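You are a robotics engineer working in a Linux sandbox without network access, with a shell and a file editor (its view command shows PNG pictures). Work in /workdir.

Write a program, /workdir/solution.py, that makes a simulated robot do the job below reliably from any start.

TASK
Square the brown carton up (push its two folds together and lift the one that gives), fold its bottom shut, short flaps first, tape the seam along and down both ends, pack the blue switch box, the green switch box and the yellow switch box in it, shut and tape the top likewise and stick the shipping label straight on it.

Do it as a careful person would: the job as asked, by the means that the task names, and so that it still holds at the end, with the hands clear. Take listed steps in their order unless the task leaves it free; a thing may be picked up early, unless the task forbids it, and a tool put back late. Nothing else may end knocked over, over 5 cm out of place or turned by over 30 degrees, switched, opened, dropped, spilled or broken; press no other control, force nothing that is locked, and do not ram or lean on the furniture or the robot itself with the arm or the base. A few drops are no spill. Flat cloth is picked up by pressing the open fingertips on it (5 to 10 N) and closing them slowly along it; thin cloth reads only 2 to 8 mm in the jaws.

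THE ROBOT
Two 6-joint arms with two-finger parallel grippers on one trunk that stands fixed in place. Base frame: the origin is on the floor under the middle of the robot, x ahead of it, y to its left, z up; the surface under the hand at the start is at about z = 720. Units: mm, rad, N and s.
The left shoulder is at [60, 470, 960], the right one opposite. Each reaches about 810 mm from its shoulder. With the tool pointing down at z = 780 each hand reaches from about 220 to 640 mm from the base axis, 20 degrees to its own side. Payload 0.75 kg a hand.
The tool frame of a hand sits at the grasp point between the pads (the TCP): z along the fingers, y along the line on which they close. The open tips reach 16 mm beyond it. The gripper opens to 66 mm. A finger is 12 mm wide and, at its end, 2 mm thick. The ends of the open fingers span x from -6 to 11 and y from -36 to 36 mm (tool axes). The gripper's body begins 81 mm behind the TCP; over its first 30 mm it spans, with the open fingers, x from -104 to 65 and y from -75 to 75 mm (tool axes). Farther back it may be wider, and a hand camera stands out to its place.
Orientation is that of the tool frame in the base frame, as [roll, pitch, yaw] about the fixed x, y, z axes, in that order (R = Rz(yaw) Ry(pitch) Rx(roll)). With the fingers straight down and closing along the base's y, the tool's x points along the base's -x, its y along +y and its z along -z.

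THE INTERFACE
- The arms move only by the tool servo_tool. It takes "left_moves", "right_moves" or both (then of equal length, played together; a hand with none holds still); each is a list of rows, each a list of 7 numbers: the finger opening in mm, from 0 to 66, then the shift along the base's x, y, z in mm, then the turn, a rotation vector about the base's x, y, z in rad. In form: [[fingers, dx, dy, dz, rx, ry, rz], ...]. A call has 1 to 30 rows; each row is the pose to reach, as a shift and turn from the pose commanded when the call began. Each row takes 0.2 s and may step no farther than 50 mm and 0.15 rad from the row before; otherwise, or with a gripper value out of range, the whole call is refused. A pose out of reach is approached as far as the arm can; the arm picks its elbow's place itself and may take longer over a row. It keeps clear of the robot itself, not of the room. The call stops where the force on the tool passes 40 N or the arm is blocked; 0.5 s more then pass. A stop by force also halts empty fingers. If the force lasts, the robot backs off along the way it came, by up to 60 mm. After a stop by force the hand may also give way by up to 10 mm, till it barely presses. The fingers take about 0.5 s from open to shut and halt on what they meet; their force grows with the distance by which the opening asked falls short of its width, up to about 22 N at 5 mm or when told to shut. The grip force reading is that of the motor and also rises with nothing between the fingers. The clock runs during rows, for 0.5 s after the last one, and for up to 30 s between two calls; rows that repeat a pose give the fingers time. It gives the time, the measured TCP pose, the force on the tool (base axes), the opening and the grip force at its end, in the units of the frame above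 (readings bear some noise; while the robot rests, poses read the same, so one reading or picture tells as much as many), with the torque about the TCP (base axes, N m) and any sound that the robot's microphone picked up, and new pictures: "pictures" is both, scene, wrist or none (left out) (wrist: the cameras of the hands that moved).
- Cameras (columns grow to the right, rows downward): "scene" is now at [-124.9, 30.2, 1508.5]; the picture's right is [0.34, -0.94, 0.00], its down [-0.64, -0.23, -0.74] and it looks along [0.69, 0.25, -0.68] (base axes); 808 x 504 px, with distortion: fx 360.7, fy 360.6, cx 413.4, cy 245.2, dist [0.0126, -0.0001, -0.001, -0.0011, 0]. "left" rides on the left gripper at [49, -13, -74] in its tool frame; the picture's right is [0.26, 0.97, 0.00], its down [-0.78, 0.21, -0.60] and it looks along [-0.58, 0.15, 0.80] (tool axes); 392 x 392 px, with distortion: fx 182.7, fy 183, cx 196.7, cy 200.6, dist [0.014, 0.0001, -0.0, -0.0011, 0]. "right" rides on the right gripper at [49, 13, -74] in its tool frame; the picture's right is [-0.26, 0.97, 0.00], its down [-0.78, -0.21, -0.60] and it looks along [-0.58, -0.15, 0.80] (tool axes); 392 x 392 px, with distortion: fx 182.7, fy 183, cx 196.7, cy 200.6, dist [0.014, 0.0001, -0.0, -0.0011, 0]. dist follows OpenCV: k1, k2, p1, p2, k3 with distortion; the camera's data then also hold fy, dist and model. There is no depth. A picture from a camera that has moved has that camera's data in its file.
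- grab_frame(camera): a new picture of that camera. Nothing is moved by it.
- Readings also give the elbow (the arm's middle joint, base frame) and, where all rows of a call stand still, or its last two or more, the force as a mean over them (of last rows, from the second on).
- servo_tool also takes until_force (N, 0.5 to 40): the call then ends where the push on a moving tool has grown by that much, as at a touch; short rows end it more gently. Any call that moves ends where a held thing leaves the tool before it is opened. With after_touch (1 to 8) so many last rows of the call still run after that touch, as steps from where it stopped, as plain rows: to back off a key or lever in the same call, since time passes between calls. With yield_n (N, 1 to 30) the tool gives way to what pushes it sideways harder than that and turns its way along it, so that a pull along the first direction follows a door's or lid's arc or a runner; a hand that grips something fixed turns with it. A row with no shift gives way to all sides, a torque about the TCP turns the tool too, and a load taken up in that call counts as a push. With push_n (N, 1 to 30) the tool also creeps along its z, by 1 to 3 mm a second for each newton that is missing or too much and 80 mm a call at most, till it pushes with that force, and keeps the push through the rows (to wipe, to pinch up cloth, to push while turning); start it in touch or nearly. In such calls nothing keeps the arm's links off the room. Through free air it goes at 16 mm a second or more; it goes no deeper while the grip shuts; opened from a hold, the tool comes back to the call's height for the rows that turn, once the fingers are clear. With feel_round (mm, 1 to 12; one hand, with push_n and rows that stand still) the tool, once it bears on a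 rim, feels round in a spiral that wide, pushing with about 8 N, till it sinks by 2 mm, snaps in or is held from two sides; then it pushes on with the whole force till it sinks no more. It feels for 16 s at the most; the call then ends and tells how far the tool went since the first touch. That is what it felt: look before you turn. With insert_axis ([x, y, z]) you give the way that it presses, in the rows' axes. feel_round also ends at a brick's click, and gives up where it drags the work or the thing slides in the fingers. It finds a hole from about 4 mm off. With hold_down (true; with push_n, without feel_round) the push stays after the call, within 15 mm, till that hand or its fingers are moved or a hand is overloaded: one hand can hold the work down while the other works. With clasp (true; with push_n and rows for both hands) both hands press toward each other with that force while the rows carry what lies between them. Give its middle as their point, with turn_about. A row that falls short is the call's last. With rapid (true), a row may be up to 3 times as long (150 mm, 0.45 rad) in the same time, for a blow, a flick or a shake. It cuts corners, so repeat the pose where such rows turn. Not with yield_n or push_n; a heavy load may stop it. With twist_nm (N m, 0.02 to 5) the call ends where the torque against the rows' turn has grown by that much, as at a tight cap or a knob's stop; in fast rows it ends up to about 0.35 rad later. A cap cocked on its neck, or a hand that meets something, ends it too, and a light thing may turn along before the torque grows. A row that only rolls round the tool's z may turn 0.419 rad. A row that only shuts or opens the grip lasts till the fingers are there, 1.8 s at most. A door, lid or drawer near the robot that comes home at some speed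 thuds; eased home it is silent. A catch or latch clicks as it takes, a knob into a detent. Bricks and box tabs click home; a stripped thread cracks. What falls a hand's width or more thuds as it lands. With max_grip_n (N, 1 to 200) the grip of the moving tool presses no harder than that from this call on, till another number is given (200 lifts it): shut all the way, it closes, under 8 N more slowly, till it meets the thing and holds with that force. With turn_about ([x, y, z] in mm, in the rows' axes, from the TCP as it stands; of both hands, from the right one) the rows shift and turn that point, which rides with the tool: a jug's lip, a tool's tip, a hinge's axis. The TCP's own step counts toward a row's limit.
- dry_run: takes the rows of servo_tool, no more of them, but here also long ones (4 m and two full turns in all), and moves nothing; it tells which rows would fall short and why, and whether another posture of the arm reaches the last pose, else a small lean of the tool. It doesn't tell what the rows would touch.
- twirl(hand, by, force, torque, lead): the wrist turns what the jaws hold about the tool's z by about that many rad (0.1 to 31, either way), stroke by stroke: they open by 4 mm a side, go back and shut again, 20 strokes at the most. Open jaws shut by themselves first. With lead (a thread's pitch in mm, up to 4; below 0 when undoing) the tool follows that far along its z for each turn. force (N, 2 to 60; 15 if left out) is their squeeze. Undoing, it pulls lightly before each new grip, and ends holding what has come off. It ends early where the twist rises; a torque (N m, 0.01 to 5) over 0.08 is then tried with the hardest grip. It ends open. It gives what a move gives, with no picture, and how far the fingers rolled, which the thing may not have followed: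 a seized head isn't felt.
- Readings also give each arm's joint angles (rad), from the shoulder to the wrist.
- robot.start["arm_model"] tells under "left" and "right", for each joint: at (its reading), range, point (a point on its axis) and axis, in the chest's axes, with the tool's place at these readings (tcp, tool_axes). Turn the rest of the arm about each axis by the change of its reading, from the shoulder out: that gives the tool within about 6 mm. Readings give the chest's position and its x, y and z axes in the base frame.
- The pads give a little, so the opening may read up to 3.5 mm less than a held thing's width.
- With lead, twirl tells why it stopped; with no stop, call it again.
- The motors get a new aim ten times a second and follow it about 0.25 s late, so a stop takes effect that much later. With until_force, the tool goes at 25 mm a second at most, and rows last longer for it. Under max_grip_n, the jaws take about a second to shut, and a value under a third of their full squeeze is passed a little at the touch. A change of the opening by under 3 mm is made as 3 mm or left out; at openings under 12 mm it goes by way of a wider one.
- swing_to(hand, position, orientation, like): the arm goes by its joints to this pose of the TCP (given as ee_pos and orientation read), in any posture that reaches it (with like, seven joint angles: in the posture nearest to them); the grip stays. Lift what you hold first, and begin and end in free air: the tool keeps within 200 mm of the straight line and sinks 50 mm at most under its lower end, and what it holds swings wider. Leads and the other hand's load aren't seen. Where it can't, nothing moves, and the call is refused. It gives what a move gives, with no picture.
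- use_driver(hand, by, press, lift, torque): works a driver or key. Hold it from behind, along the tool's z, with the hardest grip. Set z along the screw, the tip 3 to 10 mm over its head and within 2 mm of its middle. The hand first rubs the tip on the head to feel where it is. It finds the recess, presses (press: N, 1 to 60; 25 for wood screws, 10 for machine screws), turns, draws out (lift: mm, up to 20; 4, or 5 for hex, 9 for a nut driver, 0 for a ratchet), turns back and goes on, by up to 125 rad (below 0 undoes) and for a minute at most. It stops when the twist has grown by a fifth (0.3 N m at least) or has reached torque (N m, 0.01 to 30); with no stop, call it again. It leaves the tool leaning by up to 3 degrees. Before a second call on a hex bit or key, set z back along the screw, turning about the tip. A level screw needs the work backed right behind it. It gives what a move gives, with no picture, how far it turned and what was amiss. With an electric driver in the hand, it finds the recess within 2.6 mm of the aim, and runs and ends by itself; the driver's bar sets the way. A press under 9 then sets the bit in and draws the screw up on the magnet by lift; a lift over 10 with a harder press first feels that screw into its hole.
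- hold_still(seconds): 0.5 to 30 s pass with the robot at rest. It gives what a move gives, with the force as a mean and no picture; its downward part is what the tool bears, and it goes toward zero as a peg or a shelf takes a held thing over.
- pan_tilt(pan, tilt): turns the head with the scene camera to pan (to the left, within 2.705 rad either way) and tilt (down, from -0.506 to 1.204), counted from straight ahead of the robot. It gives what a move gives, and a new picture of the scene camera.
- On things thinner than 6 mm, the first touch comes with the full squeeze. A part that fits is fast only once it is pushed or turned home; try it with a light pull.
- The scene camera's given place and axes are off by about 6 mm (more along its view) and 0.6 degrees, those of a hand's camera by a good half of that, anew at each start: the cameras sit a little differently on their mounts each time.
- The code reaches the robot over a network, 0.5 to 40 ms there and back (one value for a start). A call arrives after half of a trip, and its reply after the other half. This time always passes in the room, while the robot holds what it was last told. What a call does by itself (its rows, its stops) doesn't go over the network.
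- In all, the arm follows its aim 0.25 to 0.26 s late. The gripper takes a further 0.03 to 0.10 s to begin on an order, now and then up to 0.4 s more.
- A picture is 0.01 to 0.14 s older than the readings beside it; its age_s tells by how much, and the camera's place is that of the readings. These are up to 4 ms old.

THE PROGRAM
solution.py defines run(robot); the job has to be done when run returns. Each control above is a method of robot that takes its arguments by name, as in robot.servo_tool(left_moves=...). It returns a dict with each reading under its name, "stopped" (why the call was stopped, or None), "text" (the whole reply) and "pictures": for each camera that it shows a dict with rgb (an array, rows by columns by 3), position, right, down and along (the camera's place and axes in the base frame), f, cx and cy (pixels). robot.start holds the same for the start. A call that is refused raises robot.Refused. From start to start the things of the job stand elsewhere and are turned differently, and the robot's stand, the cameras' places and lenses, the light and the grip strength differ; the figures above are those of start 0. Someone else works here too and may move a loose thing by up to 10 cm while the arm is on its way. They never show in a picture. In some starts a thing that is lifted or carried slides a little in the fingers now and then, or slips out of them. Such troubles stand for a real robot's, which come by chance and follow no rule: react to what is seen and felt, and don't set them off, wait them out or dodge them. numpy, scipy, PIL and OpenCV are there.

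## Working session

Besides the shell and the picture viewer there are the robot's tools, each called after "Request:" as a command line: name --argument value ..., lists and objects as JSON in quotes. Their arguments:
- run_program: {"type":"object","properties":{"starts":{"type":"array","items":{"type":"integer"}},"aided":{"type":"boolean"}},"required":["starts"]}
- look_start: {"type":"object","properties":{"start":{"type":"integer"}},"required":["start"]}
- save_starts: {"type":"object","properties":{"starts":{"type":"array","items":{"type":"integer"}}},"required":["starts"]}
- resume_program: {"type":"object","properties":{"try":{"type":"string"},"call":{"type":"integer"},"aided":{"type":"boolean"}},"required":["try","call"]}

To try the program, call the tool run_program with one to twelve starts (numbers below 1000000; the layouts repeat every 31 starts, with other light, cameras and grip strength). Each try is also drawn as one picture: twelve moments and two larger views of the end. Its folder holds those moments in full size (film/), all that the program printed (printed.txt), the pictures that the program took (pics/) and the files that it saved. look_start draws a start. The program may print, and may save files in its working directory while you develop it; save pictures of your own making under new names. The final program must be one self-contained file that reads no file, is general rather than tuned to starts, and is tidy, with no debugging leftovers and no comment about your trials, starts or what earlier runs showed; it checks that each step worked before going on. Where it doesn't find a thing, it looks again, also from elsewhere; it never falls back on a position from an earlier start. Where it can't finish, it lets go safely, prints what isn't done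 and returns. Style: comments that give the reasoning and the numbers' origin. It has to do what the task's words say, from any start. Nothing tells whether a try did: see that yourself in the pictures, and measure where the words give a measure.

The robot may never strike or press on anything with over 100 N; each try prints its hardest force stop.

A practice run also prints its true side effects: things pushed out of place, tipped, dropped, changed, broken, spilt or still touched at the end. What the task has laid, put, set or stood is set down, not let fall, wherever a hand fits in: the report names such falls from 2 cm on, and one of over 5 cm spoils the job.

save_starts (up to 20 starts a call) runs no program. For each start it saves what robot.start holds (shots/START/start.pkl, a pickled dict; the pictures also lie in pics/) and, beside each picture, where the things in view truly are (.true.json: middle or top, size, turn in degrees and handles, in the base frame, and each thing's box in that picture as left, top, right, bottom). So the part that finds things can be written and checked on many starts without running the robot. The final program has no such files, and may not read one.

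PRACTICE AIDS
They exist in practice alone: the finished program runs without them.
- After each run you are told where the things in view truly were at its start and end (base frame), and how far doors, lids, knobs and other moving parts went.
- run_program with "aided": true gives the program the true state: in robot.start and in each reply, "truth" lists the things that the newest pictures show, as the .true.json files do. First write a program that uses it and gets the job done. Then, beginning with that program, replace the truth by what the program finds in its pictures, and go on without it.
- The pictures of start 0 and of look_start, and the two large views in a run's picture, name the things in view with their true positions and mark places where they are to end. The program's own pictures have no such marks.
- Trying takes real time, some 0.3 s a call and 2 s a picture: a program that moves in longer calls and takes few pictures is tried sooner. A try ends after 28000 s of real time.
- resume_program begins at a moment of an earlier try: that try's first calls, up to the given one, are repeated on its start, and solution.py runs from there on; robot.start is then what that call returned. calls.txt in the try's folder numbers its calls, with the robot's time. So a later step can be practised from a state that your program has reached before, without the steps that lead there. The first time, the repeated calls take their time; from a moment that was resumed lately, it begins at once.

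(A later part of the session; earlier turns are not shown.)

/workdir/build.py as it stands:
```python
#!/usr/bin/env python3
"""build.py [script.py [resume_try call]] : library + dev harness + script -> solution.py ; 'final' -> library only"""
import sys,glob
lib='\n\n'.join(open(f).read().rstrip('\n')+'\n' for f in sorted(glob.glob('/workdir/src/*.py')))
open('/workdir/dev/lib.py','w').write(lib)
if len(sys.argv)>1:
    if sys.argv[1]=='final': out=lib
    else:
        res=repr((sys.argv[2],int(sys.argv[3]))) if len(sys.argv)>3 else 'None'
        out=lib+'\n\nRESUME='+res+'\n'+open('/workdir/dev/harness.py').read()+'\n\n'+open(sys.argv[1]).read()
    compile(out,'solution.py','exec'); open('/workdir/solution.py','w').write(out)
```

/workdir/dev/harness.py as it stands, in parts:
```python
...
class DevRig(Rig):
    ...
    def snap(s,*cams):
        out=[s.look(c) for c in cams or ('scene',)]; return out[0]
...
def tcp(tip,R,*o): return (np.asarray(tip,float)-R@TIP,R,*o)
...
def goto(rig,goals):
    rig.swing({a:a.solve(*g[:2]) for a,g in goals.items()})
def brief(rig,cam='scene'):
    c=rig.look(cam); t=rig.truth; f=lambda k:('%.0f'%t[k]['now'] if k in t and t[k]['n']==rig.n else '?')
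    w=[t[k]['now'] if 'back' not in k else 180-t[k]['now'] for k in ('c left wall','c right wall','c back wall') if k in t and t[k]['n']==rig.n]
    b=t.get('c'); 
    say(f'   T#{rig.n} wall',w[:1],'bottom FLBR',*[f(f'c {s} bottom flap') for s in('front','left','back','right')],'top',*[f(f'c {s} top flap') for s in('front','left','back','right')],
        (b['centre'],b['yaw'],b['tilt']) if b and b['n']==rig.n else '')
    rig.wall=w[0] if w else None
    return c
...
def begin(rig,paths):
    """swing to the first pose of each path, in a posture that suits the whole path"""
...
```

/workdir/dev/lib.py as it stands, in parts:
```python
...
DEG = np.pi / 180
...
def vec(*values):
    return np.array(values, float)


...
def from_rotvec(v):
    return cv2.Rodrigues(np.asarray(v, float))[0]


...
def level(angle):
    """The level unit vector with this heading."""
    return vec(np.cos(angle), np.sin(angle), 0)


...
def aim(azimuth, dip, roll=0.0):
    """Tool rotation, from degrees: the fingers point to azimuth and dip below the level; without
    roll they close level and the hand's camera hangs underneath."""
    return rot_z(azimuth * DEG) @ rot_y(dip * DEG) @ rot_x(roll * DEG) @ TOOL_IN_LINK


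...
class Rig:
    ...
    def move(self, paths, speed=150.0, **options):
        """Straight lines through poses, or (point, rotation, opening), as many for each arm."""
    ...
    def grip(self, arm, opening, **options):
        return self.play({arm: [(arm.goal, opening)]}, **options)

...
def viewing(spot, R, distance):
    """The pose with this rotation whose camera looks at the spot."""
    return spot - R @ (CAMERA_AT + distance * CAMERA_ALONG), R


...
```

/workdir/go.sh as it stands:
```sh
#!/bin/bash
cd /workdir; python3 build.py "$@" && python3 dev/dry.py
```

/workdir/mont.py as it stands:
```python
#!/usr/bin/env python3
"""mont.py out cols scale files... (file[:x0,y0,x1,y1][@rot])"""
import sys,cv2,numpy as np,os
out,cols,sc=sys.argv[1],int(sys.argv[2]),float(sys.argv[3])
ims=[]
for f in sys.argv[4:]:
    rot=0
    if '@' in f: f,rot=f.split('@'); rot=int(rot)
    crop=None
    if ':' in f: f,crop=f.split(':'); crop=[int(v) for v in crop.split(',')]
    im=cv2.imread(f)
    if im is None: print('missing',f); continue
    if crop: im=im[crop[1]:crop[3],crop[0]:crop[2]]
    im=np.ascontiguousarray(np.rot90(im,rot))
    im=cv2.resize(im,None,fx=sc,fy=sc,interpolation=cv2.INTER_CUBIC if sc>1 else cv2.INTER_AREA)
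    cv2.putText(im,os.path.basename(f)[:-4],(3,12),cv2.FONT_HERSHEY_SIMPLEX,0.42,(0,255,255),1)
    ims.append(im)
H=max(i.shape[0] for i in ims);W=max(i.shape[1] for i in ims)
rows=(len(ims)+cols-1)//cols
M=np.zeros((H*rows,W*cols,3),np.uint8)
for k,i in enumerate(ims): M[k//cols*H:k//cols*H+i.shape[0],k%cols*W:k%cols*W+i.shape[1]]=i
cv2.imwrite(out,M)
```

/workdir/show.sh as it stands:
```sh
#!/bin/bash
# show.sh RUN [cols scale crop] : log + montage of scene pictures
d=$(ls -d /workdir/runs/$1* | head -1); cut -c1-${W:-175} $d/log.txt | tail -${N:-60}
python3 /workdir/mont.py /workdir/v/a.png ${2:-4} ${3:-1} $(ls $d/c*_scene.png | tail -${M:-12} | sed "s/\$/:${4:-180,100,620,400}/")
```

View /workdir/v/a.png

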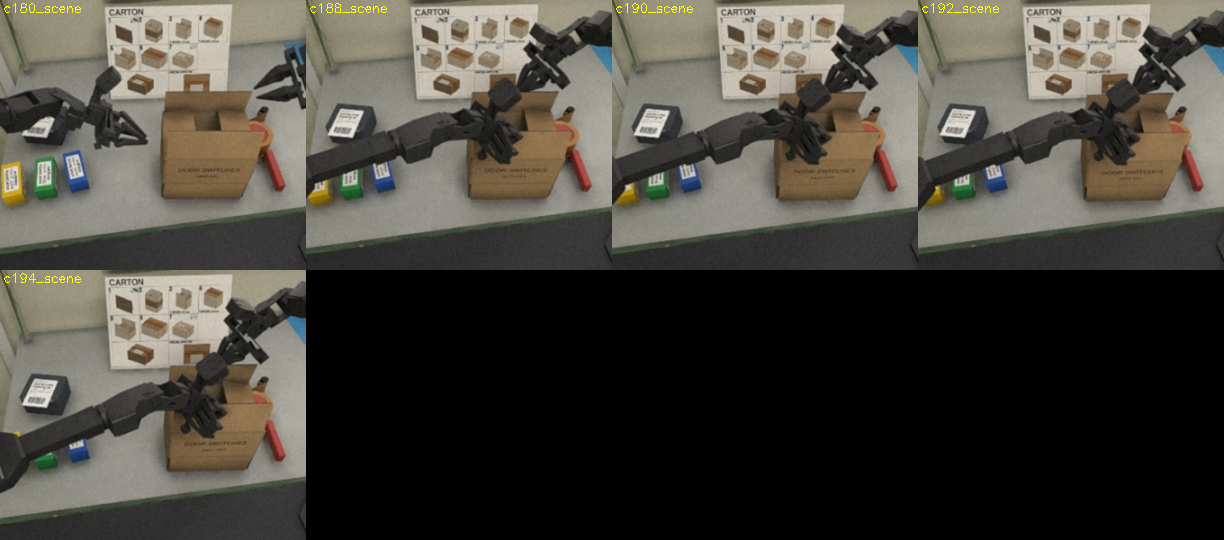

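```bash
cd /workdir; cat > dev/s13.py <<'E'
def main(rig):
    L,A=rig.arms
    mid=vec(402.2,-220.5,902); az=-89.82*DEG; t=level(az); n=level(az+np.pi/2); azd=az/DEG
    W=lambda u,v,h:mid+t*u+n*v+Z*h
    def pinch(b,inn,up,op,off=0,dip=35):
        T=from_rotvec(np.cross(Z,n)*b*DEG)
        return tcp(W(inn-111.5,-81.5,0)+T@(Z*up+n*off),T@aim(azd,dip),op)
    def press(u,h): return tcp(W(u,25,h),aim(azd+180,50),0)
    def back(a,r=66,out=0,u=-30):
        dip=35+a*0.25; a=a*DEG
        return tcp(W(u,81.5-r*np.sin(a)+(5+out)*np.cos(a),r*np.cos(a)+(5+out)*np.sin(a)),aim(azd+205,dip),0)
    def front(a,r=47,out=0,u=-60):
        a=a*DEG; return tcp(W(u,-81.5+r*np.sin(a)-(2+out)*np.cos(a)+33,r*np.cos(a)+(7+out)*np.sin(a)),aim(azd,38),66)
    nrm=lambda a,s,f:(s*n*np.cos(a*DEG)-Z*np.sin(a*DEG))*f
    ls=[pinch(0,-40,70,40,8),pinch(0,-20,50,40,8),pinch(0,45,45,40,8),pinch(0,50,20,40,8),pinch(0,50,-4,40,8)]
    rs=[press(150,80),press(110,70),press(66,50),press(58,20),press(52,-4)]
    begin(rig,{L:ls+[pinch(48,50,5,0),front(45),front(90)],A:rs+[back(0),back(90)]})
    rig.move({L:ls,A:rs},80); brief(rig)
    rig.move({L:[pinch(0,50,-4,0)]},rest=2)
    rig.move({L:[pinch(20,50,-2,0),pinch(35,50,1,0),pinch(48,50,5,0)]},60); brief(rig)
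    rig.move({A:[press(60,30),press(70,120),(back(0,out=25)[0]+Z*60,)+back(0)[1:],back(0,out=25),back(0)]}); brief(rig)
    for aa,f in (((15,30),3),((45,60),4),((75,90),7)):
        rig.move({A:[back(a) for a in aa],L:[L.target]*2},50,push={A:nrm(aa[-1],-1,f),L:n*f*np.cos(aa[-1]*DEG)}); brief(rig)
    rig.move({A:[back(90,u=10)]},50,push={A:-15*Z})
    T=from_rotvec(np.cross(Z,n)*42*DEG)
    rig.move({L:[pinch(42,50,10,16,5),pinch(42,50,25,30,12),front(42)]},50,push={L:nrm(42,1,3)}); brief(rig)
    rig.move({L:[front(a) for a in (60,75)]},50,push={L:nrm(75,1,8)}); brief(rig)
    rig.move({L:[front(90)]},50,push={L:-20*Z}); brief(rig)
    rig.move({A:[back(90,u=30,out=80)]}); brief(rig); rig.snap('left')
E
./go.sh dev/s13.py 031_start1 160
```

```text
   plan left [0.94, 0.41, 1.55, -2.1, -0.59, 1.78] 0.2
   plan right [-0.1, 0.1, 1.83, 0.71, 1.37, -1.88] 0.59
```

Request:
resume_program --try "031_start1" --call 160 --aided true

```text
start 1: the program ran to its end; ended at 203 s after 24 calls; force stops 0; side effects: ship carton back bottom is still touched; ship carton front bottom is still touched; picture: runs/038_start1/film.png
truly, at the start (base frame, mm): blue switch box middle [446.0, 123.0, 743.0], turned 10.0 degrees; brown carton inside top [331.0, -77.0, 803.0], turned -87.0 degrees; green switch box middle [434.0, 207.0, 743.0], turned 2.0 degrees; yellow switch box middle [428.0, 296.0, 743.0], turned 9.0 degrees; shipping label middle [609.0, 221.0, 795.0], turned -105.0 degrees; brown carton left wall middle [373.0, -44.0, 728.0], turned to 2.0 degrees (shut 90.0, open 0.0); brown carton left bottom flap middle [286.0, -49.0, 728.0], turned to 0.0 degrees (shut 90.0, open 0.0); brown carton front bottom flap middle [284.0, -80.0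, 722.0], turned to 0.0 degrees (shut 90.0, open 0.0); brown carton left top flap middle [461.0, -39.0, 728.0], turned to 0.0 degrees (shut 90.0, open 0.0); brown carton front top flap middle [466.0, -69.0, 722.0], turned to 0.0 degrees (shut 90.0, open 0.0); brown carton back wall middle [385.0, -234.0, 731.0], turned to 178.0 degrees (shut 90.0, open 0.0); brown carton back bottom flap middle [293.0, -239.0, 731.0], turned to 0.0 degrees (shut 90.0, open 0.0); brown carton back top flap middle [476.0, -229.0, 731.0], turned to 0.0 degrees (shut 90.0, open 0.0); label feeder middle [634.0, 214.0, 757.0], turned -105.0 degrees
truly, at the end (base frame, mm): brown carton middle [315.0, -226.0, 851.0], turned -98.0 degrees; blue switch box middle [446.0, 123.0, 743.0], turned 10.0 degrees; brown carton inside top [396.0, -237.0, 896.0], turned -98.0 degrees; green switch box middle [434.0, 207.0, 743.0], turned 2.0 degrees; yellow switch box middle [428.0, 296.0, 743.0], turned 9.0 degrees; shipping label middle [609.0, 221.0, 795.0], turned -105.0 degrees; brown carton left bottom flap middle [406.0, -166.0, 898.0], turned to 90.0 degrees (shut 90.0, open 0.0); brown carton left wall middle [411.0, -126.0, 851.0], turned to 90.4 degrees (shut 90.0, open 0.0); brown carton front bottom flap middle [355.0, -232.0, 902.0], turned to 90.3 degrees (shut 90.0, open 0.0); brown carton back bottom flap middle [437.0, -241.0, 902.0], turned to 90.3 degrees (shut 90.0, open 0.0); brown carton right bottom flap middle [386.0, -307.0, 898.0], turned to 90.0 degrees (shut 90.0, open 0.0); brown carton back wall middle [477.0, -246.0, 851.0], turned to 89.6 degrees (shut 90.0, open 0.0); brown carton left top flap middle [411.0, -126.0, 764.0], turned to -0.0 degrees (shut 90.0, open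 0.0); brown carton right wall middle [382.0, -347.0, 851.0], turned to 90.4 degrees (shut 90.0, open 0.0); brown carton front top flap middle [314.0, -226.0, 760.0], turned to -1.2 degrees (shut 90.0, open 0.0); red tape gun middle [449.0, -437.0, 749.0], turned -5.0 degrees
truly, parts that move: brown carton left wall turns from 90 (shut) to 0 (open) degrees: 2 at the start, 2 to 91.9 on the way, 90.4 at the end; brown carton left bottom flap turns from 90 (shut) to 0 (open) degrees: 0 at the start, 0 to 90 on the way, 90 at the end; brown carton front bottom flap turns from 90 (shut) to 0 (open) degrees: 0 at the start, -0.8 to 90.3 on the way, 90.3 at the end; brown carton left top flap turns from 90 (shut) to 0 (open) degrees: 0 at the start, 0 to 0 on the way, -0 at the end; brown carton front top flap turns from 90 (shut) to 0 (open) degrees: 0 at the start, -3.1 to 0.6 on the way, -1.2 at the end; brown carton back wall turns from 90 (shut) to 0 (open) degrees: 178 at the start, 88.1 to 178 on the way, 89.6 at the end; brown carton back bottom flap turns from 90 (shut) to 0 (open) degrees: 0 at the start, 0 to 90.3 on the way, 90.3 at the end; brown carton back top flap turns from 90 (shut) to 0 (open) degrees: 0 at the start, 0 to 0 on the way, 0 at the end
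```

```bash
cd /workdir; W=130 M=10 ./show.sh 038 5 0.9 250,70,590,370
```

```text
   plan left [0.94, 0.41, 1.55, -2.1, -0.59, 1.78] 0.2
   plan right [-0.1, 0.1, 1.83, 0.71, 1.37, -1.88] 0.59
#161 L 329 -69 972 e 0 -0 -0 a -0 0 -0 F 3 -4 -0 w66 | R 427 -369 982 e -1 1 0 a -0 -0 0 F 1 -0 -2 w66 |  
#162 L 329 -160 907 e 0 -0 9 a -1 -1 -0 F 0 -1 5 w40 | R 431 -274 905 e 3 -2 7 a 0 -1 0 F -1 -3 11 w0 |  
   T#163 wall [90.5] bottom FLBR 1 86 1 88 top -2 -0 ? ? ([319.0, -221.0, 851.0], -90.0, 90)
#164 L 324 -158 906 e 3 1 8 a -1 -1 0 F 5 -9 0 w2 |  
#165 L 327 -159 910 e 3 1 5 a -1 -3 -1 F -5 6 6 w3 |  
   T#166 wall [91.5] bottom FLBR 42 90 1 90 top -1 -0 ? ? ([319.0, -220.0, 856.0], -91.0, 92)
#167 R 493 -190 968 e 4 0 0 a -0 -0 -0 F 6 1 -1 w0 |  
   T#168 wall [91.7] bottom FLBR 42 89 4 88 top -1 -0 ? ? ([320.0, -220.0, 858.0], -91.0, 92)
#169 L 322 -160 910 e -2 -1 4 a -1 -2 -2 F -6 3 3 w3 | R 460 -195 964 e 5 -5 2 a 0 -0 -1 F 9 2 3 w0 |  
   T#170 wall [91.7] bottom FLBR 44 90 24 88 top -1 -0 ? ? ([312.0, -222.0, 856.0], -93.0, 91)
#171 L 321 -161 908 e -3 -1 3 a -1 -2 -2 F -5 3 5 w3 | R 432 -193 942 e 3 -2 3 a 0 -0 -0 F 7 2 4 w0 |  
   T#172 wall [91.8] bottom FLBR 44 90 57 88 top -1 -0 ? ? ([312.0, -222.0, 855.0], -92.0, 91)
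#173 L 322 -160 906 e -3 -1 1 a -1 -2 -2 F -0 -1 5 w2 | R 420 -192 909 e 2 -2 2 a 0 -0 -0 F 5 2 7 w0 |  
   T#174 wall [91.9] bottom FLBR 44 90 90 90 top -1 -0 ? ? ([313.0, -223.0, 854.0], -92.0, 90)
#175 R 409 -213 907 e -9 18 -0 a 1 -0 2 F 4 9 11 w0 |  
#176 L 376 -162 933 e -7 -1 -9 a 1 1 -1 F 0 -4 0 w66 |  
   T#177 wall [90.4] bottom FLBR 31 90 90 90 top -3 -0 ? ? ([317.0, -227.0, 851.0], -98.0, 90)
#178 L 391 -164 913 e -7 -3 -7 a 0 2 0 F -4 4 9 w66 |  
   T#179 wall [90.4] bottom FLBR 78 90 90 90 top -3 -0 ? ? ([317.0, -227.0, 851.0], -98.0, 90)
#180 L 401 -161 908 e 1 -0 -1 a -0 0 0 F 1 -0 29 w66 |  
   T#181 wall [90.4] bottom FLBR 90 90 90 90 top -3 -0 ? ? ([317.0, -227.0, 851.0], -98.0, 90)
#182 R 418 -251 987 e 1 -0 1 a -0 -0 -0 F -0 0 -2 w0 |  
   T#183 wall [90.4] bottom FLBR 90 90 90 90 top -1 -0 ? ? ([315.0, -226.0, 851.0], -98.0, 90)
real time 65 cpu 1
```

View /workdir/v/a.png

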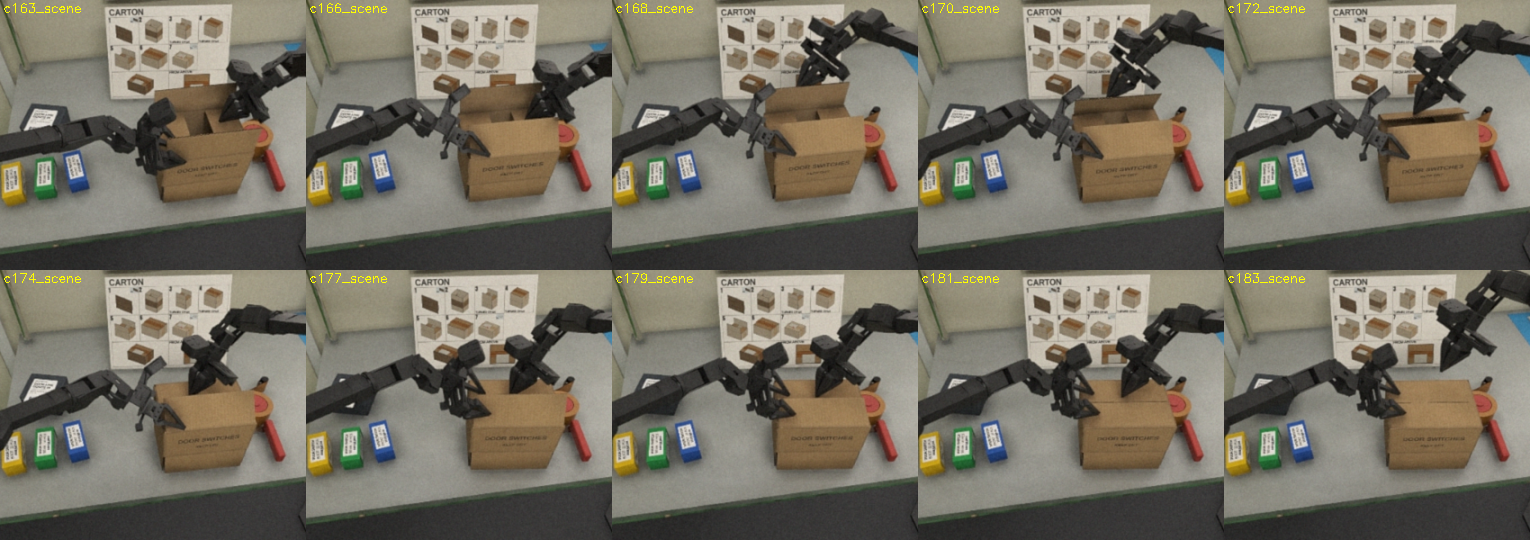

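```bash
cd /workdir; cat > dev/s14.py <<'E'
ROLLER=vec(-183.5,-37,8)
def gpose(c,t,phi):
    u=-Z*np.cos(phi*DEG)+t*np.sin(phi*DEG); w=np.cross(Z,t); R=np.column_stack([-u,np.cross(w,u),-w]); return c-R@ROLLER,R
def main(rig):
    L,A=rig.arms
    g=vec(405.9,-446,737); R=aim(-5,90); A.opening=50
    t=level(82*DEG); mid=vec(400,-236,904)
    P=lambda u,h,phi:gpose(mid+t*u+Z*h,t,phi)
    path=[P(-160,20,10),P(-160,-48,15),P(-125,-48,15),P(-125,0,15),P(-113,12,0),P(0,12,-20)]
    begin(rig,{A:[tcp(g+Z*290,R),tcp(g,R)]}); rig.move({A:[tcp(g+Z*40,R)]}); rig.move({A:[tcp(g,R)]},60)
    rig.grip(A,0,rest=2); A.load=(0.42,vec(-55,10,0))
    rig.move({A:[tcp(g+Z*300,R)]},80); rig.snap('right')
    begin(rig,{A:path}); rig.move({A:path[1:2]},80); rig.snap('right','scene')
    for p,F in ((P(-125,-48,15),t*8),(P(-125,-20,15),t*8),(P(-125,0,15),t*8),(P(-121,9,8),(t-Z)*6),(P(-110,12,0),-Z*10),(P(-70,12,-10),-Z*10),(P(-20,12,-20),-Z*10)):
        rig.move({A:[p]},40,push={A:F}); rig.snap('right'); brief(rig)
    rig.snap('left')
E
./go.sh dev/s14.py 038_start1 184
```

```text
   plan right [0.07, -0.03, 1.67, -0.0, 1.51, 0.16] 0.68
   plan right [0.34, -0.77, 2.75, -2.21, 0.62, -0.65] 0.16
```

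Request:
resume_program --try "038_start1" --call 184 --aided true

```text
start 1: the program ran to its end; ended at 240 s after 34 calls; force stops 0; side effects: ship carton back bottom is still touched; ship carton front bottom is still touched; ship gun is still touched; picture: runs/039_start1/film.png
truly, at the start (base frame, mm): blue switch box middle [446.0, 123.0, 743.0], turned 10.0 degrees; brown carton inside top [331.0, -77.0, 803.0], turned -87.0 degrees; green switch box middle [434.0, 207.0, 743.0], turned 2.0 degrees; yellow switch box middle [428.0, 296.0, 743.0], turned 9.0 degrees; shipping label middle [609.0, 221.0, 795.0], turned -105.0 degrees; brown carton left wall middle [373.0, -44.0, 728.0], turned to 2.0 degrees (shut 90.0, open 0.0); brown carton left bottom flap middle [286.0, -49.0, 728.0], turned to 0.0 degrees (shut 90.0, open 0.0); brown carton front bottom flap middle [284.0, -80.0, 722.0], turned to 0.0 degrees (shut 90.0, open 0.0); brown carton left top flap middle [461.0, -39.0, 728.0], turned to 0.0 degrees (shut 90.0, open 0.0); brown carton front top flap middle [466.0, -69.0, 722.0], turned to 0.0 degrees (shut 90.0, open 0.0); brown carton back wall middle [385.0, -234.0, 731.0], turned to 178.0 degrees (shut 90.0, open 0.0); brown carton back bottom flap middle [293.0, -239.0, 731.0], turned to 0.0 degrees (shut 90.0, open 0.0); brown carton back top flap middle [476.0, -229.0, 731.0], turned to 0.0 degrees (shut 90.0, open 0.0); label feeder middle [634.0, 214.0, 757.0], turned -105.0 degrees
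truly, at the end (base frame, mm): brown carton middle [315.0, -226.0, 851.0], turned -97.0 degrees; blue switch box middle [446.0, 123.0, 743.0], turned 10.0 degrees; brown carton inside top [396.0, -237.0, 896.0], turned -97.0 degrees; green switch box middle [434.0, 207.0, 743.0], turned 2.0 degrees; yellow switch box middle [428.0, 296.0, 743.0], turned 9.0 degrees; shipping label middle [609.0, 221.0, 795.0], turned -105.0 degrees; brown carton left bottom flap middle [406.0, -166.0, 898.0], turned to 90.0 degrees (shut 90.0, open 0.0); brown carton left wall middle [411.0, -125.0, 851.0], turned to 90.4 degrees (shut 90.0, open 0.0); red tape gun middle [389.0, -275.0, 1058.0], turned -92.0 degrees; brown carton front bottom flap middle [355.0, -232.0, 902.0], turned to 90.3 degrees (shut 90.0, open 0.0); brown carton back bottom flap middle [437.0, -241.0, 902.0], turned to 90.3 degrees (shut 90.0, open 0.0); brown carton back wall middle [477.0, -246.0, 851.0], turned to 89.6 degrees (shut 90.0, open 0.0); brown carton left top flap middle [411.0, -125.0, 764.0], turned to -0.0 degrees (shut 90.0, open 0.0); brown carton right bottom flap middle [387.0, -307.0, 898.0], turned to 90.0 degrees (shut 90.0, open 0.0); brown carton front top flap middle [314.0, -226.0, 760.0], turned to -1.2 degrees (shut 90.0, open 0.0); brown carton right wall middle [382.0, -347.0, 851.0], turned to 90.4 degrees (shut 90.0, open 0.0)
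truly, parts that move: brown carton left wall turns from 90 (shut) to 0 (open) degrees: 2 at the start, 2 to 91.9 on the way, 90.4 at the end; brown carton left bottom flap turns from 90 (shut) to 0 (open) degrees: 0 at the start, 0 to 90 on the way, 90 at the end; brown carton front bottom flap turns from 90 (shut) to 0 (open) degrees: 0 at the start, -0.8 to 90.3 on the way, 90.3 at the end; brown carton left top flap turns from 90 (shut) to 0 (open) degrees: 0 at the start, 0 to 0 on the way, -0 at the end; brown carton front top flap turns from 90 (shut) to 0 (open) degrees: 0 at the start, -3.1 to 0.6 on the way, -1.2 at the end; brown carton back wall turns from 90 (shut) to 0 (open) degrees: 178 at the start, 88.1 to 178 on the way, 89.6 at the end; brown carton back bottom flap turns from 90 (shut) to 0 (open) degrees: 0 at the start, 0 to 90.3 on the way, 90.3 at the end; brown carton back top flap turns from 90 (shut) to 0 (open) degrees: 0 at the start, 0 to 0 on the way, 0 at the end
```

```bash
cd /workdir; W=130 M=8 ./show.sh 039 4 1.0 280,70,660,370; ls runs/039*/c*_right.png runs/039*/c*_left.png | xargs python3 mont.py v/b.png 5 0.8
```

```text
   plan right [0.07, -0.03, 1.67, -0.0, 1.51, 0.16] 0.68
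#185 R 406 -448 1027 e 0 -2 0 a -0 0 0 F 3 1 1 w50 |  
#186 R 404 -448 777 e -2 -2 -0 a -0 0 0 F 1 -1 1 w50 |  
#187 R 403 -448 737 e -3 -2 0 a -0 0 -0 F -1 -0 1 w50 |  
#188 R 402 -448 736 e -4 -2 -1 a -0 1 -0 F -4 -0 4 w22 |  
#189 R 405 -447 1040 e -1 -1 3 a -0 -0 -1 F -0 -0 -5 w22 |  
   plan right [0.34, -0.77, 2.75, -2.21, 0.62, -0.65] 0.16
#191 R 366 -468 1209 e -1 2 4 a -0 -0 0 F 0 -1 -6 w22 |  
#192 R 379 -571 1549 e -7 0 6 a -0 -0 -0 F 1 1 -3 w22 |  
#193 R 378 -461 1106 e 2 3 5 a 0 -0 0 F 2 0 -3 w22 |  
#194 R 377 -479 1026 e 3 -0 -0 a 0 0 0 F -1 0 -1 w22 |  
#197 R 380 -436 1026 e 1 8 -0 a -2 0 2 F -3 -4 -3 w22 |  
   T#199 wall [90.4] bottom FLBR 90 90 90 90 top -1 -0 ? ? ([315.0, -226.0, 851.0], -98.0, 90)
#200 R 378 -436 1055 e -1 8 0 a -2 -0 2 F -0 -2 -8 w22 |  
   T#202 wall [90.4] bottom FLBR 90 90 90 90 top -1 -0 ? ? ([315.0, -226.0, 851.0], -98.0, 90)
#203 R 378 -436 1074 e -1 7 0 a -2 0 2 F -0 -1 -7 w22 |  
   T#205 wall [90.4] bottom FLBR 90 90 90 90 top -1 -0 ? ? ([315.0, -226.0, 851.0], -98.0, 90)
#206 R 382 -413 1082 e -1 6 -10 a -2 2 1 F -1 -3 -5 w22 |  
   T#208 wall [90.4] bottom FLBR 90 90 90 90 top -1 -0 ? ? ([315.0, -226.0, 851.0], -98.0, 90)
#209 R 388 -388 1086 e 0 -5 -15 a -2 3 -1 F -2 -3 -6 w22 |  
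   T#211 wall [90.4] bottom FLBR 90 90 90 90 top -1 -0 ? ? ([315.0, -226.0, 851.0], -98.0, 90)
   ! heard: rip
#212 R 400 -321 1089 e 2 -10 -16 a -5 3 -2 F -2 -8 -5 w23 |  
   T#214 wall [90.4] bottom FLBR 90 90 90 90 top -1 -0 ? ? ([315.0, -226.0, 852.0], -98.0, 90)
   ! heard: rip
#215 R 410 -229 1090 e 0 -1 -13 a -4 2 -0 F -3 -3 2 w25 |  
   T#217 wall [90.4] bottom FLBR 90 90 90 90 top -1 -0 ? ? ([315.0, -226.0, 851.0], -97.0, 90)
real time 92 cpu 1
```

View /workdir/v/a.png

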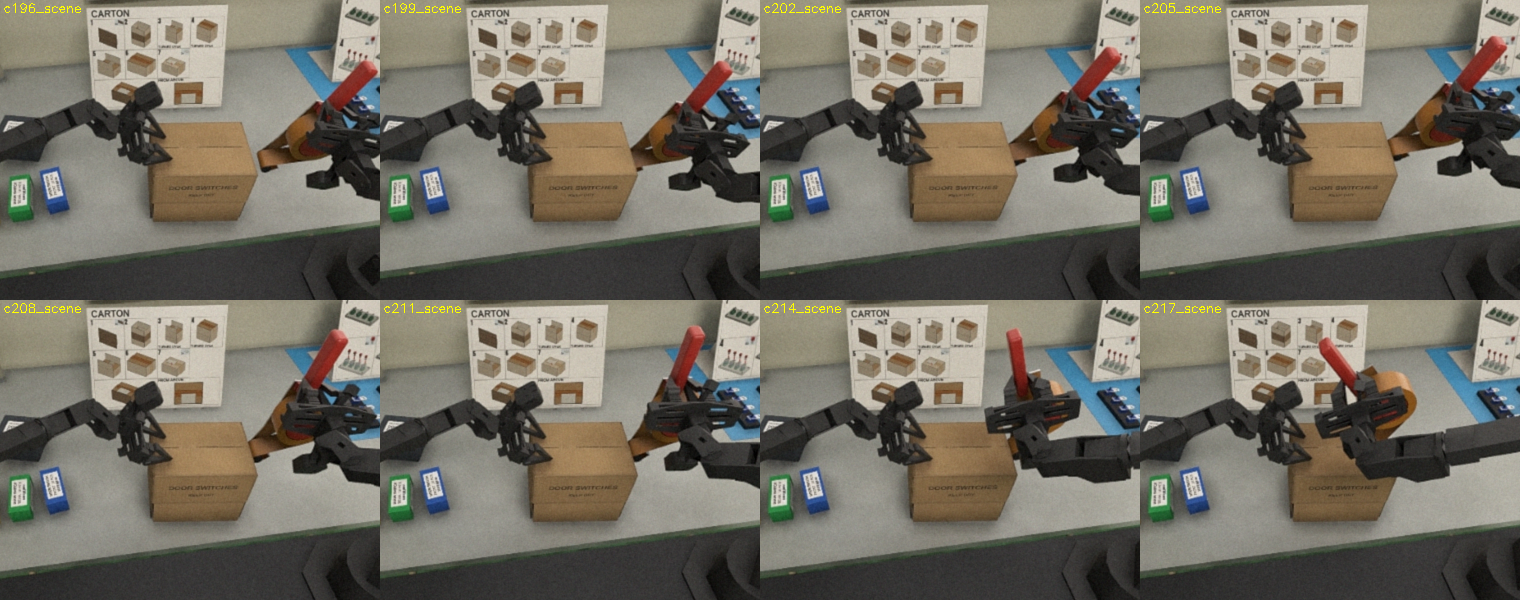

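View /workdir/v/b.png

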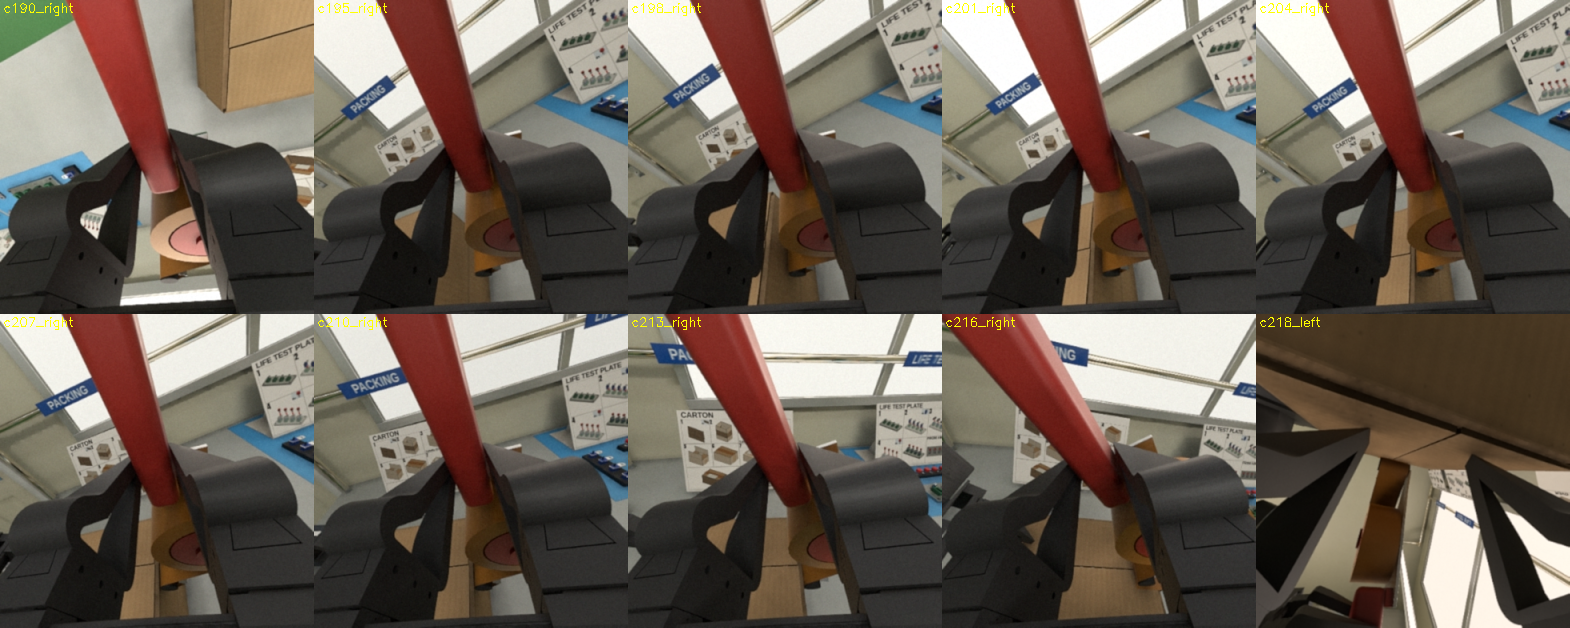

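```bash
cd /workdir; ls runs/039*/film; python3 mont.py v/b.png 3 1.3 runs/039*/c218_left.png@180 runs/039*/c210_right.png runs/039*/c216_right.png; python3 -c "
from PIL import Image
im=Image.open('runs/039_start1/film.png'); print(im.size)"
```

```text
00_173s.png
01_184s.png
02_199s.png
03_223s.png
04_228s.png
05_229s.png
06_231s.png
07_232s.png
08_233s.png
09_238s.png
10_240s.png
11_240s.png
missing runs/039*/c218_left.png
(1280, 1000)[ WARN:0@0.010] global loadsave.cpp:275 findDecoder imread_('runs/039*/c218_left.png'): can't open/read file: check file path/integrity
```

View /workdir/runs/039_start1/film.png

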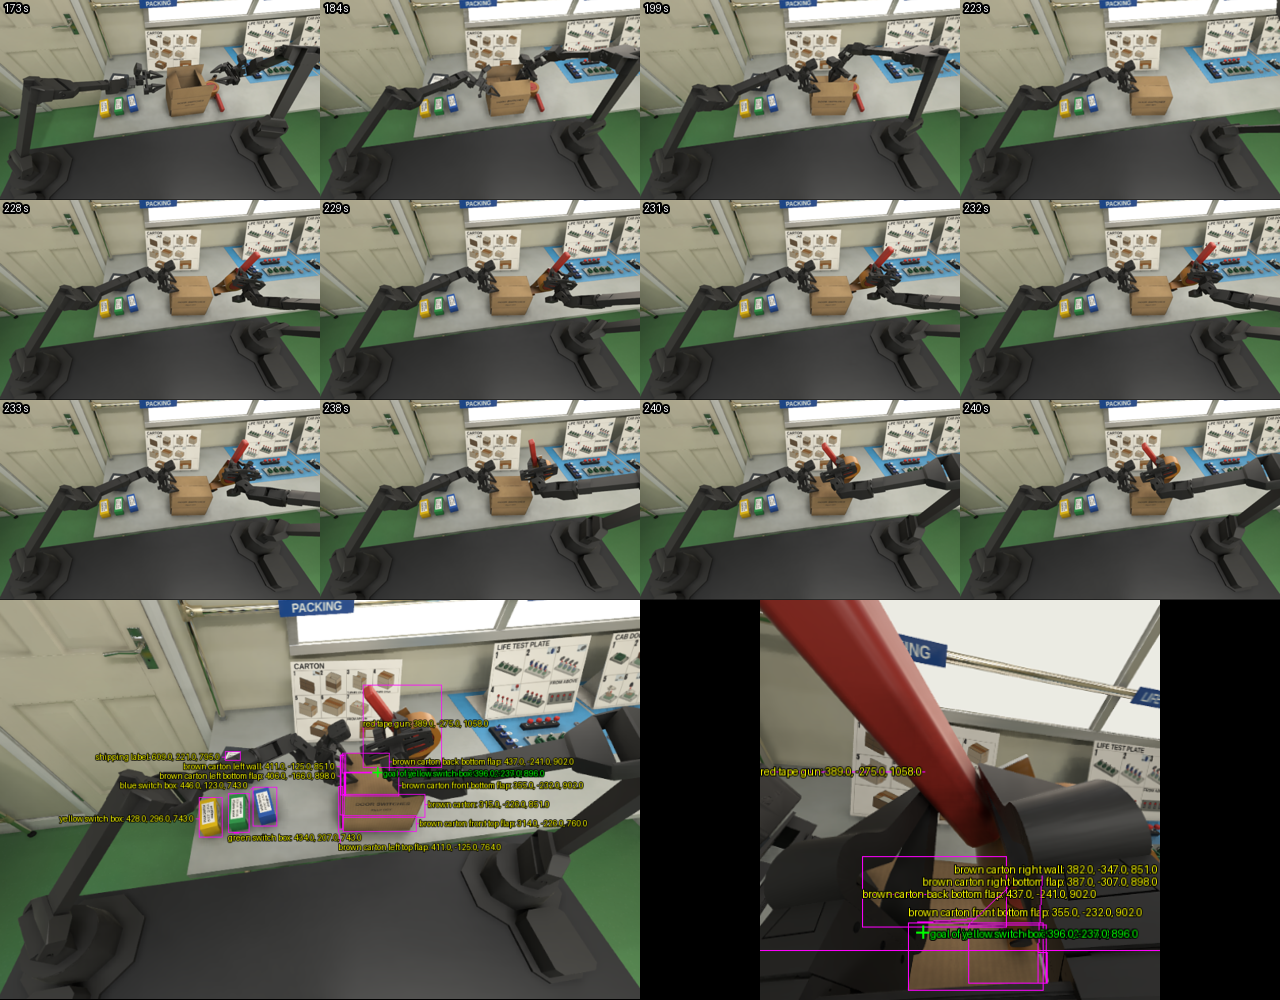

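View /workdir/v/b.png

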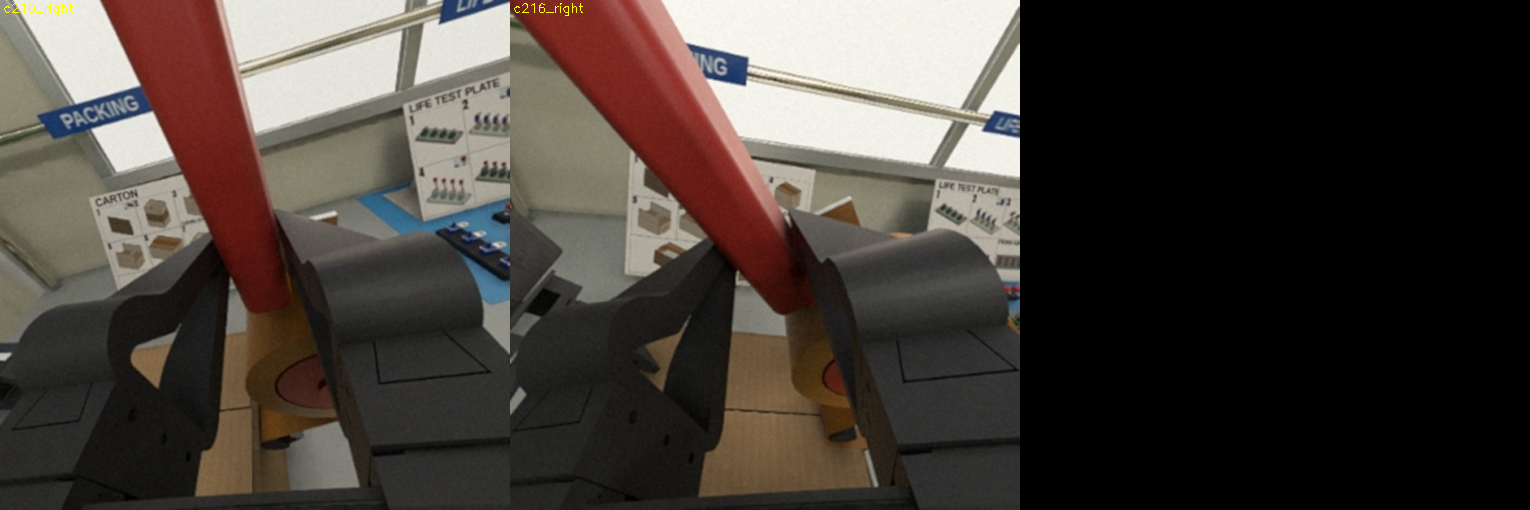

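```bash
cd /workdir; ls runs/018*/c*.png runs/019*/c*.png runs/020*/c*.png | tr '\n' ' '; cat > dev/s15.py <<'E'
def main(rig):
    L,A=rig.arms
    spot=vec(520,-445,745)
    for az,dip,roll,d in ((0,60,0,200),(60,50,0,200),(-40,55,0,200),(100,75,0,170),(0,100,0,190)):
        p,R=viewing(spot,aim(az,dip,roll),d)
        if p[2]<850: p=p+Z*(850-p[2])
        goto(rig,{A:(p+Z*60,R)}); rig.move({A:[(p,R)]}); rig.snap('right')
E
./go.sh dev/s15.py 009_start1 41
```

```text
runs/018_start1/c042_scene.png runs/018_start1/c045_right.png runs/018_start1/c047_right.png runs/018_start1/c049_right.png runs/018_start1/c051_right.png runs/018_start1/c053_right.png runs/018_start1/c055_right.png runs/018_start1/c057_right.png runs/018_start1/c058_scene.png runs/019_start1/c061_right.png runs/019_start1/c062_scene.png runs/019_start1/c067_left.png runs/019_start1/c071_right.png runs/019_start1/c072_left.png runs/019_start1/c074_right.png runs/019_start1/c075_left.png runs/019_start1/c077_right.png runs/019_start1/c078_left.png runs/019_start1/c080_right.png runs/019_start1/c081_left.png runs/019_start1/c083_right.png runs/019_start1/c084_left.png runs/019_start1/c085_scene.png runs/020_start1/c087_right.png runs/020_start1/c088_left.png runs/020_start1/c089_scene.png runs/020_start1/c091_right.png runs/020_start1/c092_left.png runs/020_start1/c093_scene.png runs/020_start1/c095_right.png runs/020_start1/c096_left.png runs/020_start1/c097_scene.png runs/020_start1/c099_right.png runs/020_start1/c100_left.png runs/020_start1/c101_scene.png runs/020_start1/c103_right.png runs/020_start1/c104_left.png runs/020_start1/c105_scene.png runs/020_start1/c107_right.png runs/020_start1/c108_left.png runs/020_start1/c109_scene.png   File "solution.py", line 854, in main
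  File "solution.py", line 809, in goto
  File "solution.py", line 210, in solve
sol.Failed: the right hand cannot reach [ 474. -445.  910.]
```

Request:
resume_program --try "009_start1" --call 41 --aided true

```text
start 1: the program ran to its end; ended at 83 s after 12 calls; force stops 0; side effects: none; picture: runs/040_start1/film.png
truly, at the start (base frame, mm): blue switch box middle [446.0, 123.0, 743.0], turned 10.0 degrees; brown carton inside top [331.0, -77.0, 803.0], turned -87.0 degrees; green switch box middle [434.0, 207.0, 743.0], turned 2.0 degrees; yellow switch box middle [428.0, 296.0, 743.0], turned 9.0 degrees; shipping label middle [609.0, 221.0, 795.0], turned -105.0 degrees; brown carton left wall middle [373.0, -44.0, 728.0], turned to 2.0 degrees (shut 90.0, open 0.0); brown carton left bottom flap middle [286.0, -49.0, 728.0], turned to 0.0 degrees (shut 90.0, open 0.0); brown carton front bottom flap middle [284.0, -80.0, 722.0], turned to 0.0 degrees (shut 90.0, open 0.0); brown carton left top flap middle [461.0, -39.0, 728.0], turned to 0.0 degrees (shut 90.0, open 0.0); brown carton front top flap middle [466.0, -69.0, 722.0], turned to 0.0 degrees (shut 90.0, open 0.0); brown carton back wall middle [385.0, -234.0, 731.0], turned to 178.0 degrees (shut 90.0, open 0.0); brown carton back bottom flap middle [293.0, -239.0, 731.0], turned to 0.0 degrees (shut 90.0, open 0.0); brown carton back top flap middle [476.0, -229.0, 731.0], turned to 0.0 degrees (shut 90.0, open 0.0); label feeder middle [634.0, 214.0, 757.0], turned -105.0 degrees
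truly, at the end (base frame, mm): blue switch box middle [446.0, 123.0, 743.0], turned 10.0 degrees; brown carton inside top [331.0, -77.0, 803.0], turned -87.0 degrees; green switch box middle [434.0, 207.0, 743.0], turned 2.0 degrees; yellow switch box middle [428.0, 296.0, 743.0], turned 9.0 degrees; shipping label middle [609.0, 221.0, 795.0], turned -105.0 degrees; red tape gun middle [449.0, -437.0, 749.0], turned -5.0 degrees; brown carton back top flap middle [476.0, -229.0, 731.0], turned to 0.0 degrees (shut 90.0, open 0.0); brown carton back wall middle [385.0, -234.0, 731.0], turned to 178.0 degrees (shut 90.0, open 0.0); blue door switch middle [577.0, -859.0, 738.0], turned -90.0 degrees; blue door switch middle [621.0, -859.0, 738.0], turned -90.0 degrees; brown carton back bottom flap middle [293.0, -239.0, 731.0], turned to 0.0 degrees (shut 90.0, open 0.0); switch carrier middle [643.0, -850.0, 728.0], turned -90.0 degrees; blue door switch middle [665.0, -859.0, 738.0], turned -90.0 degrees; blue door switch middle [709.0, -859.0, 738.0], turned -90.0 degrees; leaflet middle [842.0, -221.0, 853.0], turned -96.0 degrees
truly, parts that move: brown carton left wall turns from 90 (shut) to 0 (open) degrees: 2 at the start, 2 to 2 on the way, 2 at the end; brown carton left bottom flap turns from 90 (shut) to 0 (open) degrees: 0 at the start, 0 to 0 on the way, 0 at the end; brown carton front bottom flap turns from 90 (shut) to 0 (open) degrees: 0 at the start, 0 to 0 on the way, 0 at the end; brown carton left top flap turns from 90 (shut) to 0 (open) degrees: 0 at the start, 0 to 0 on the way, 0 at the end; brown carton front top flap turns from 90 (shut) to 0 (open) degrees: 0 at the start, 0 to 0 on the way, 0 at the end; brown carton back wall turns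 from 90 (shut) to 0 (open) degrees: 178 at the start, 178 to 178 on the way, 178 at the end; brown carton back bottom flap turns from 90 (shut) to 0 (open) degrees: 0 at the start, 0 to 0 on the way, 0 at the end; brown carton back top flap turns from 90 (shut) to 0 (open) degrees: 0 at the start, 0 to 0 on the way, 0 at the end
```

```bash
cd /workdir; python3 mont.py v/b.png 3 1.3 runs/040*/c*_right.png
```

```text
(no output)
```

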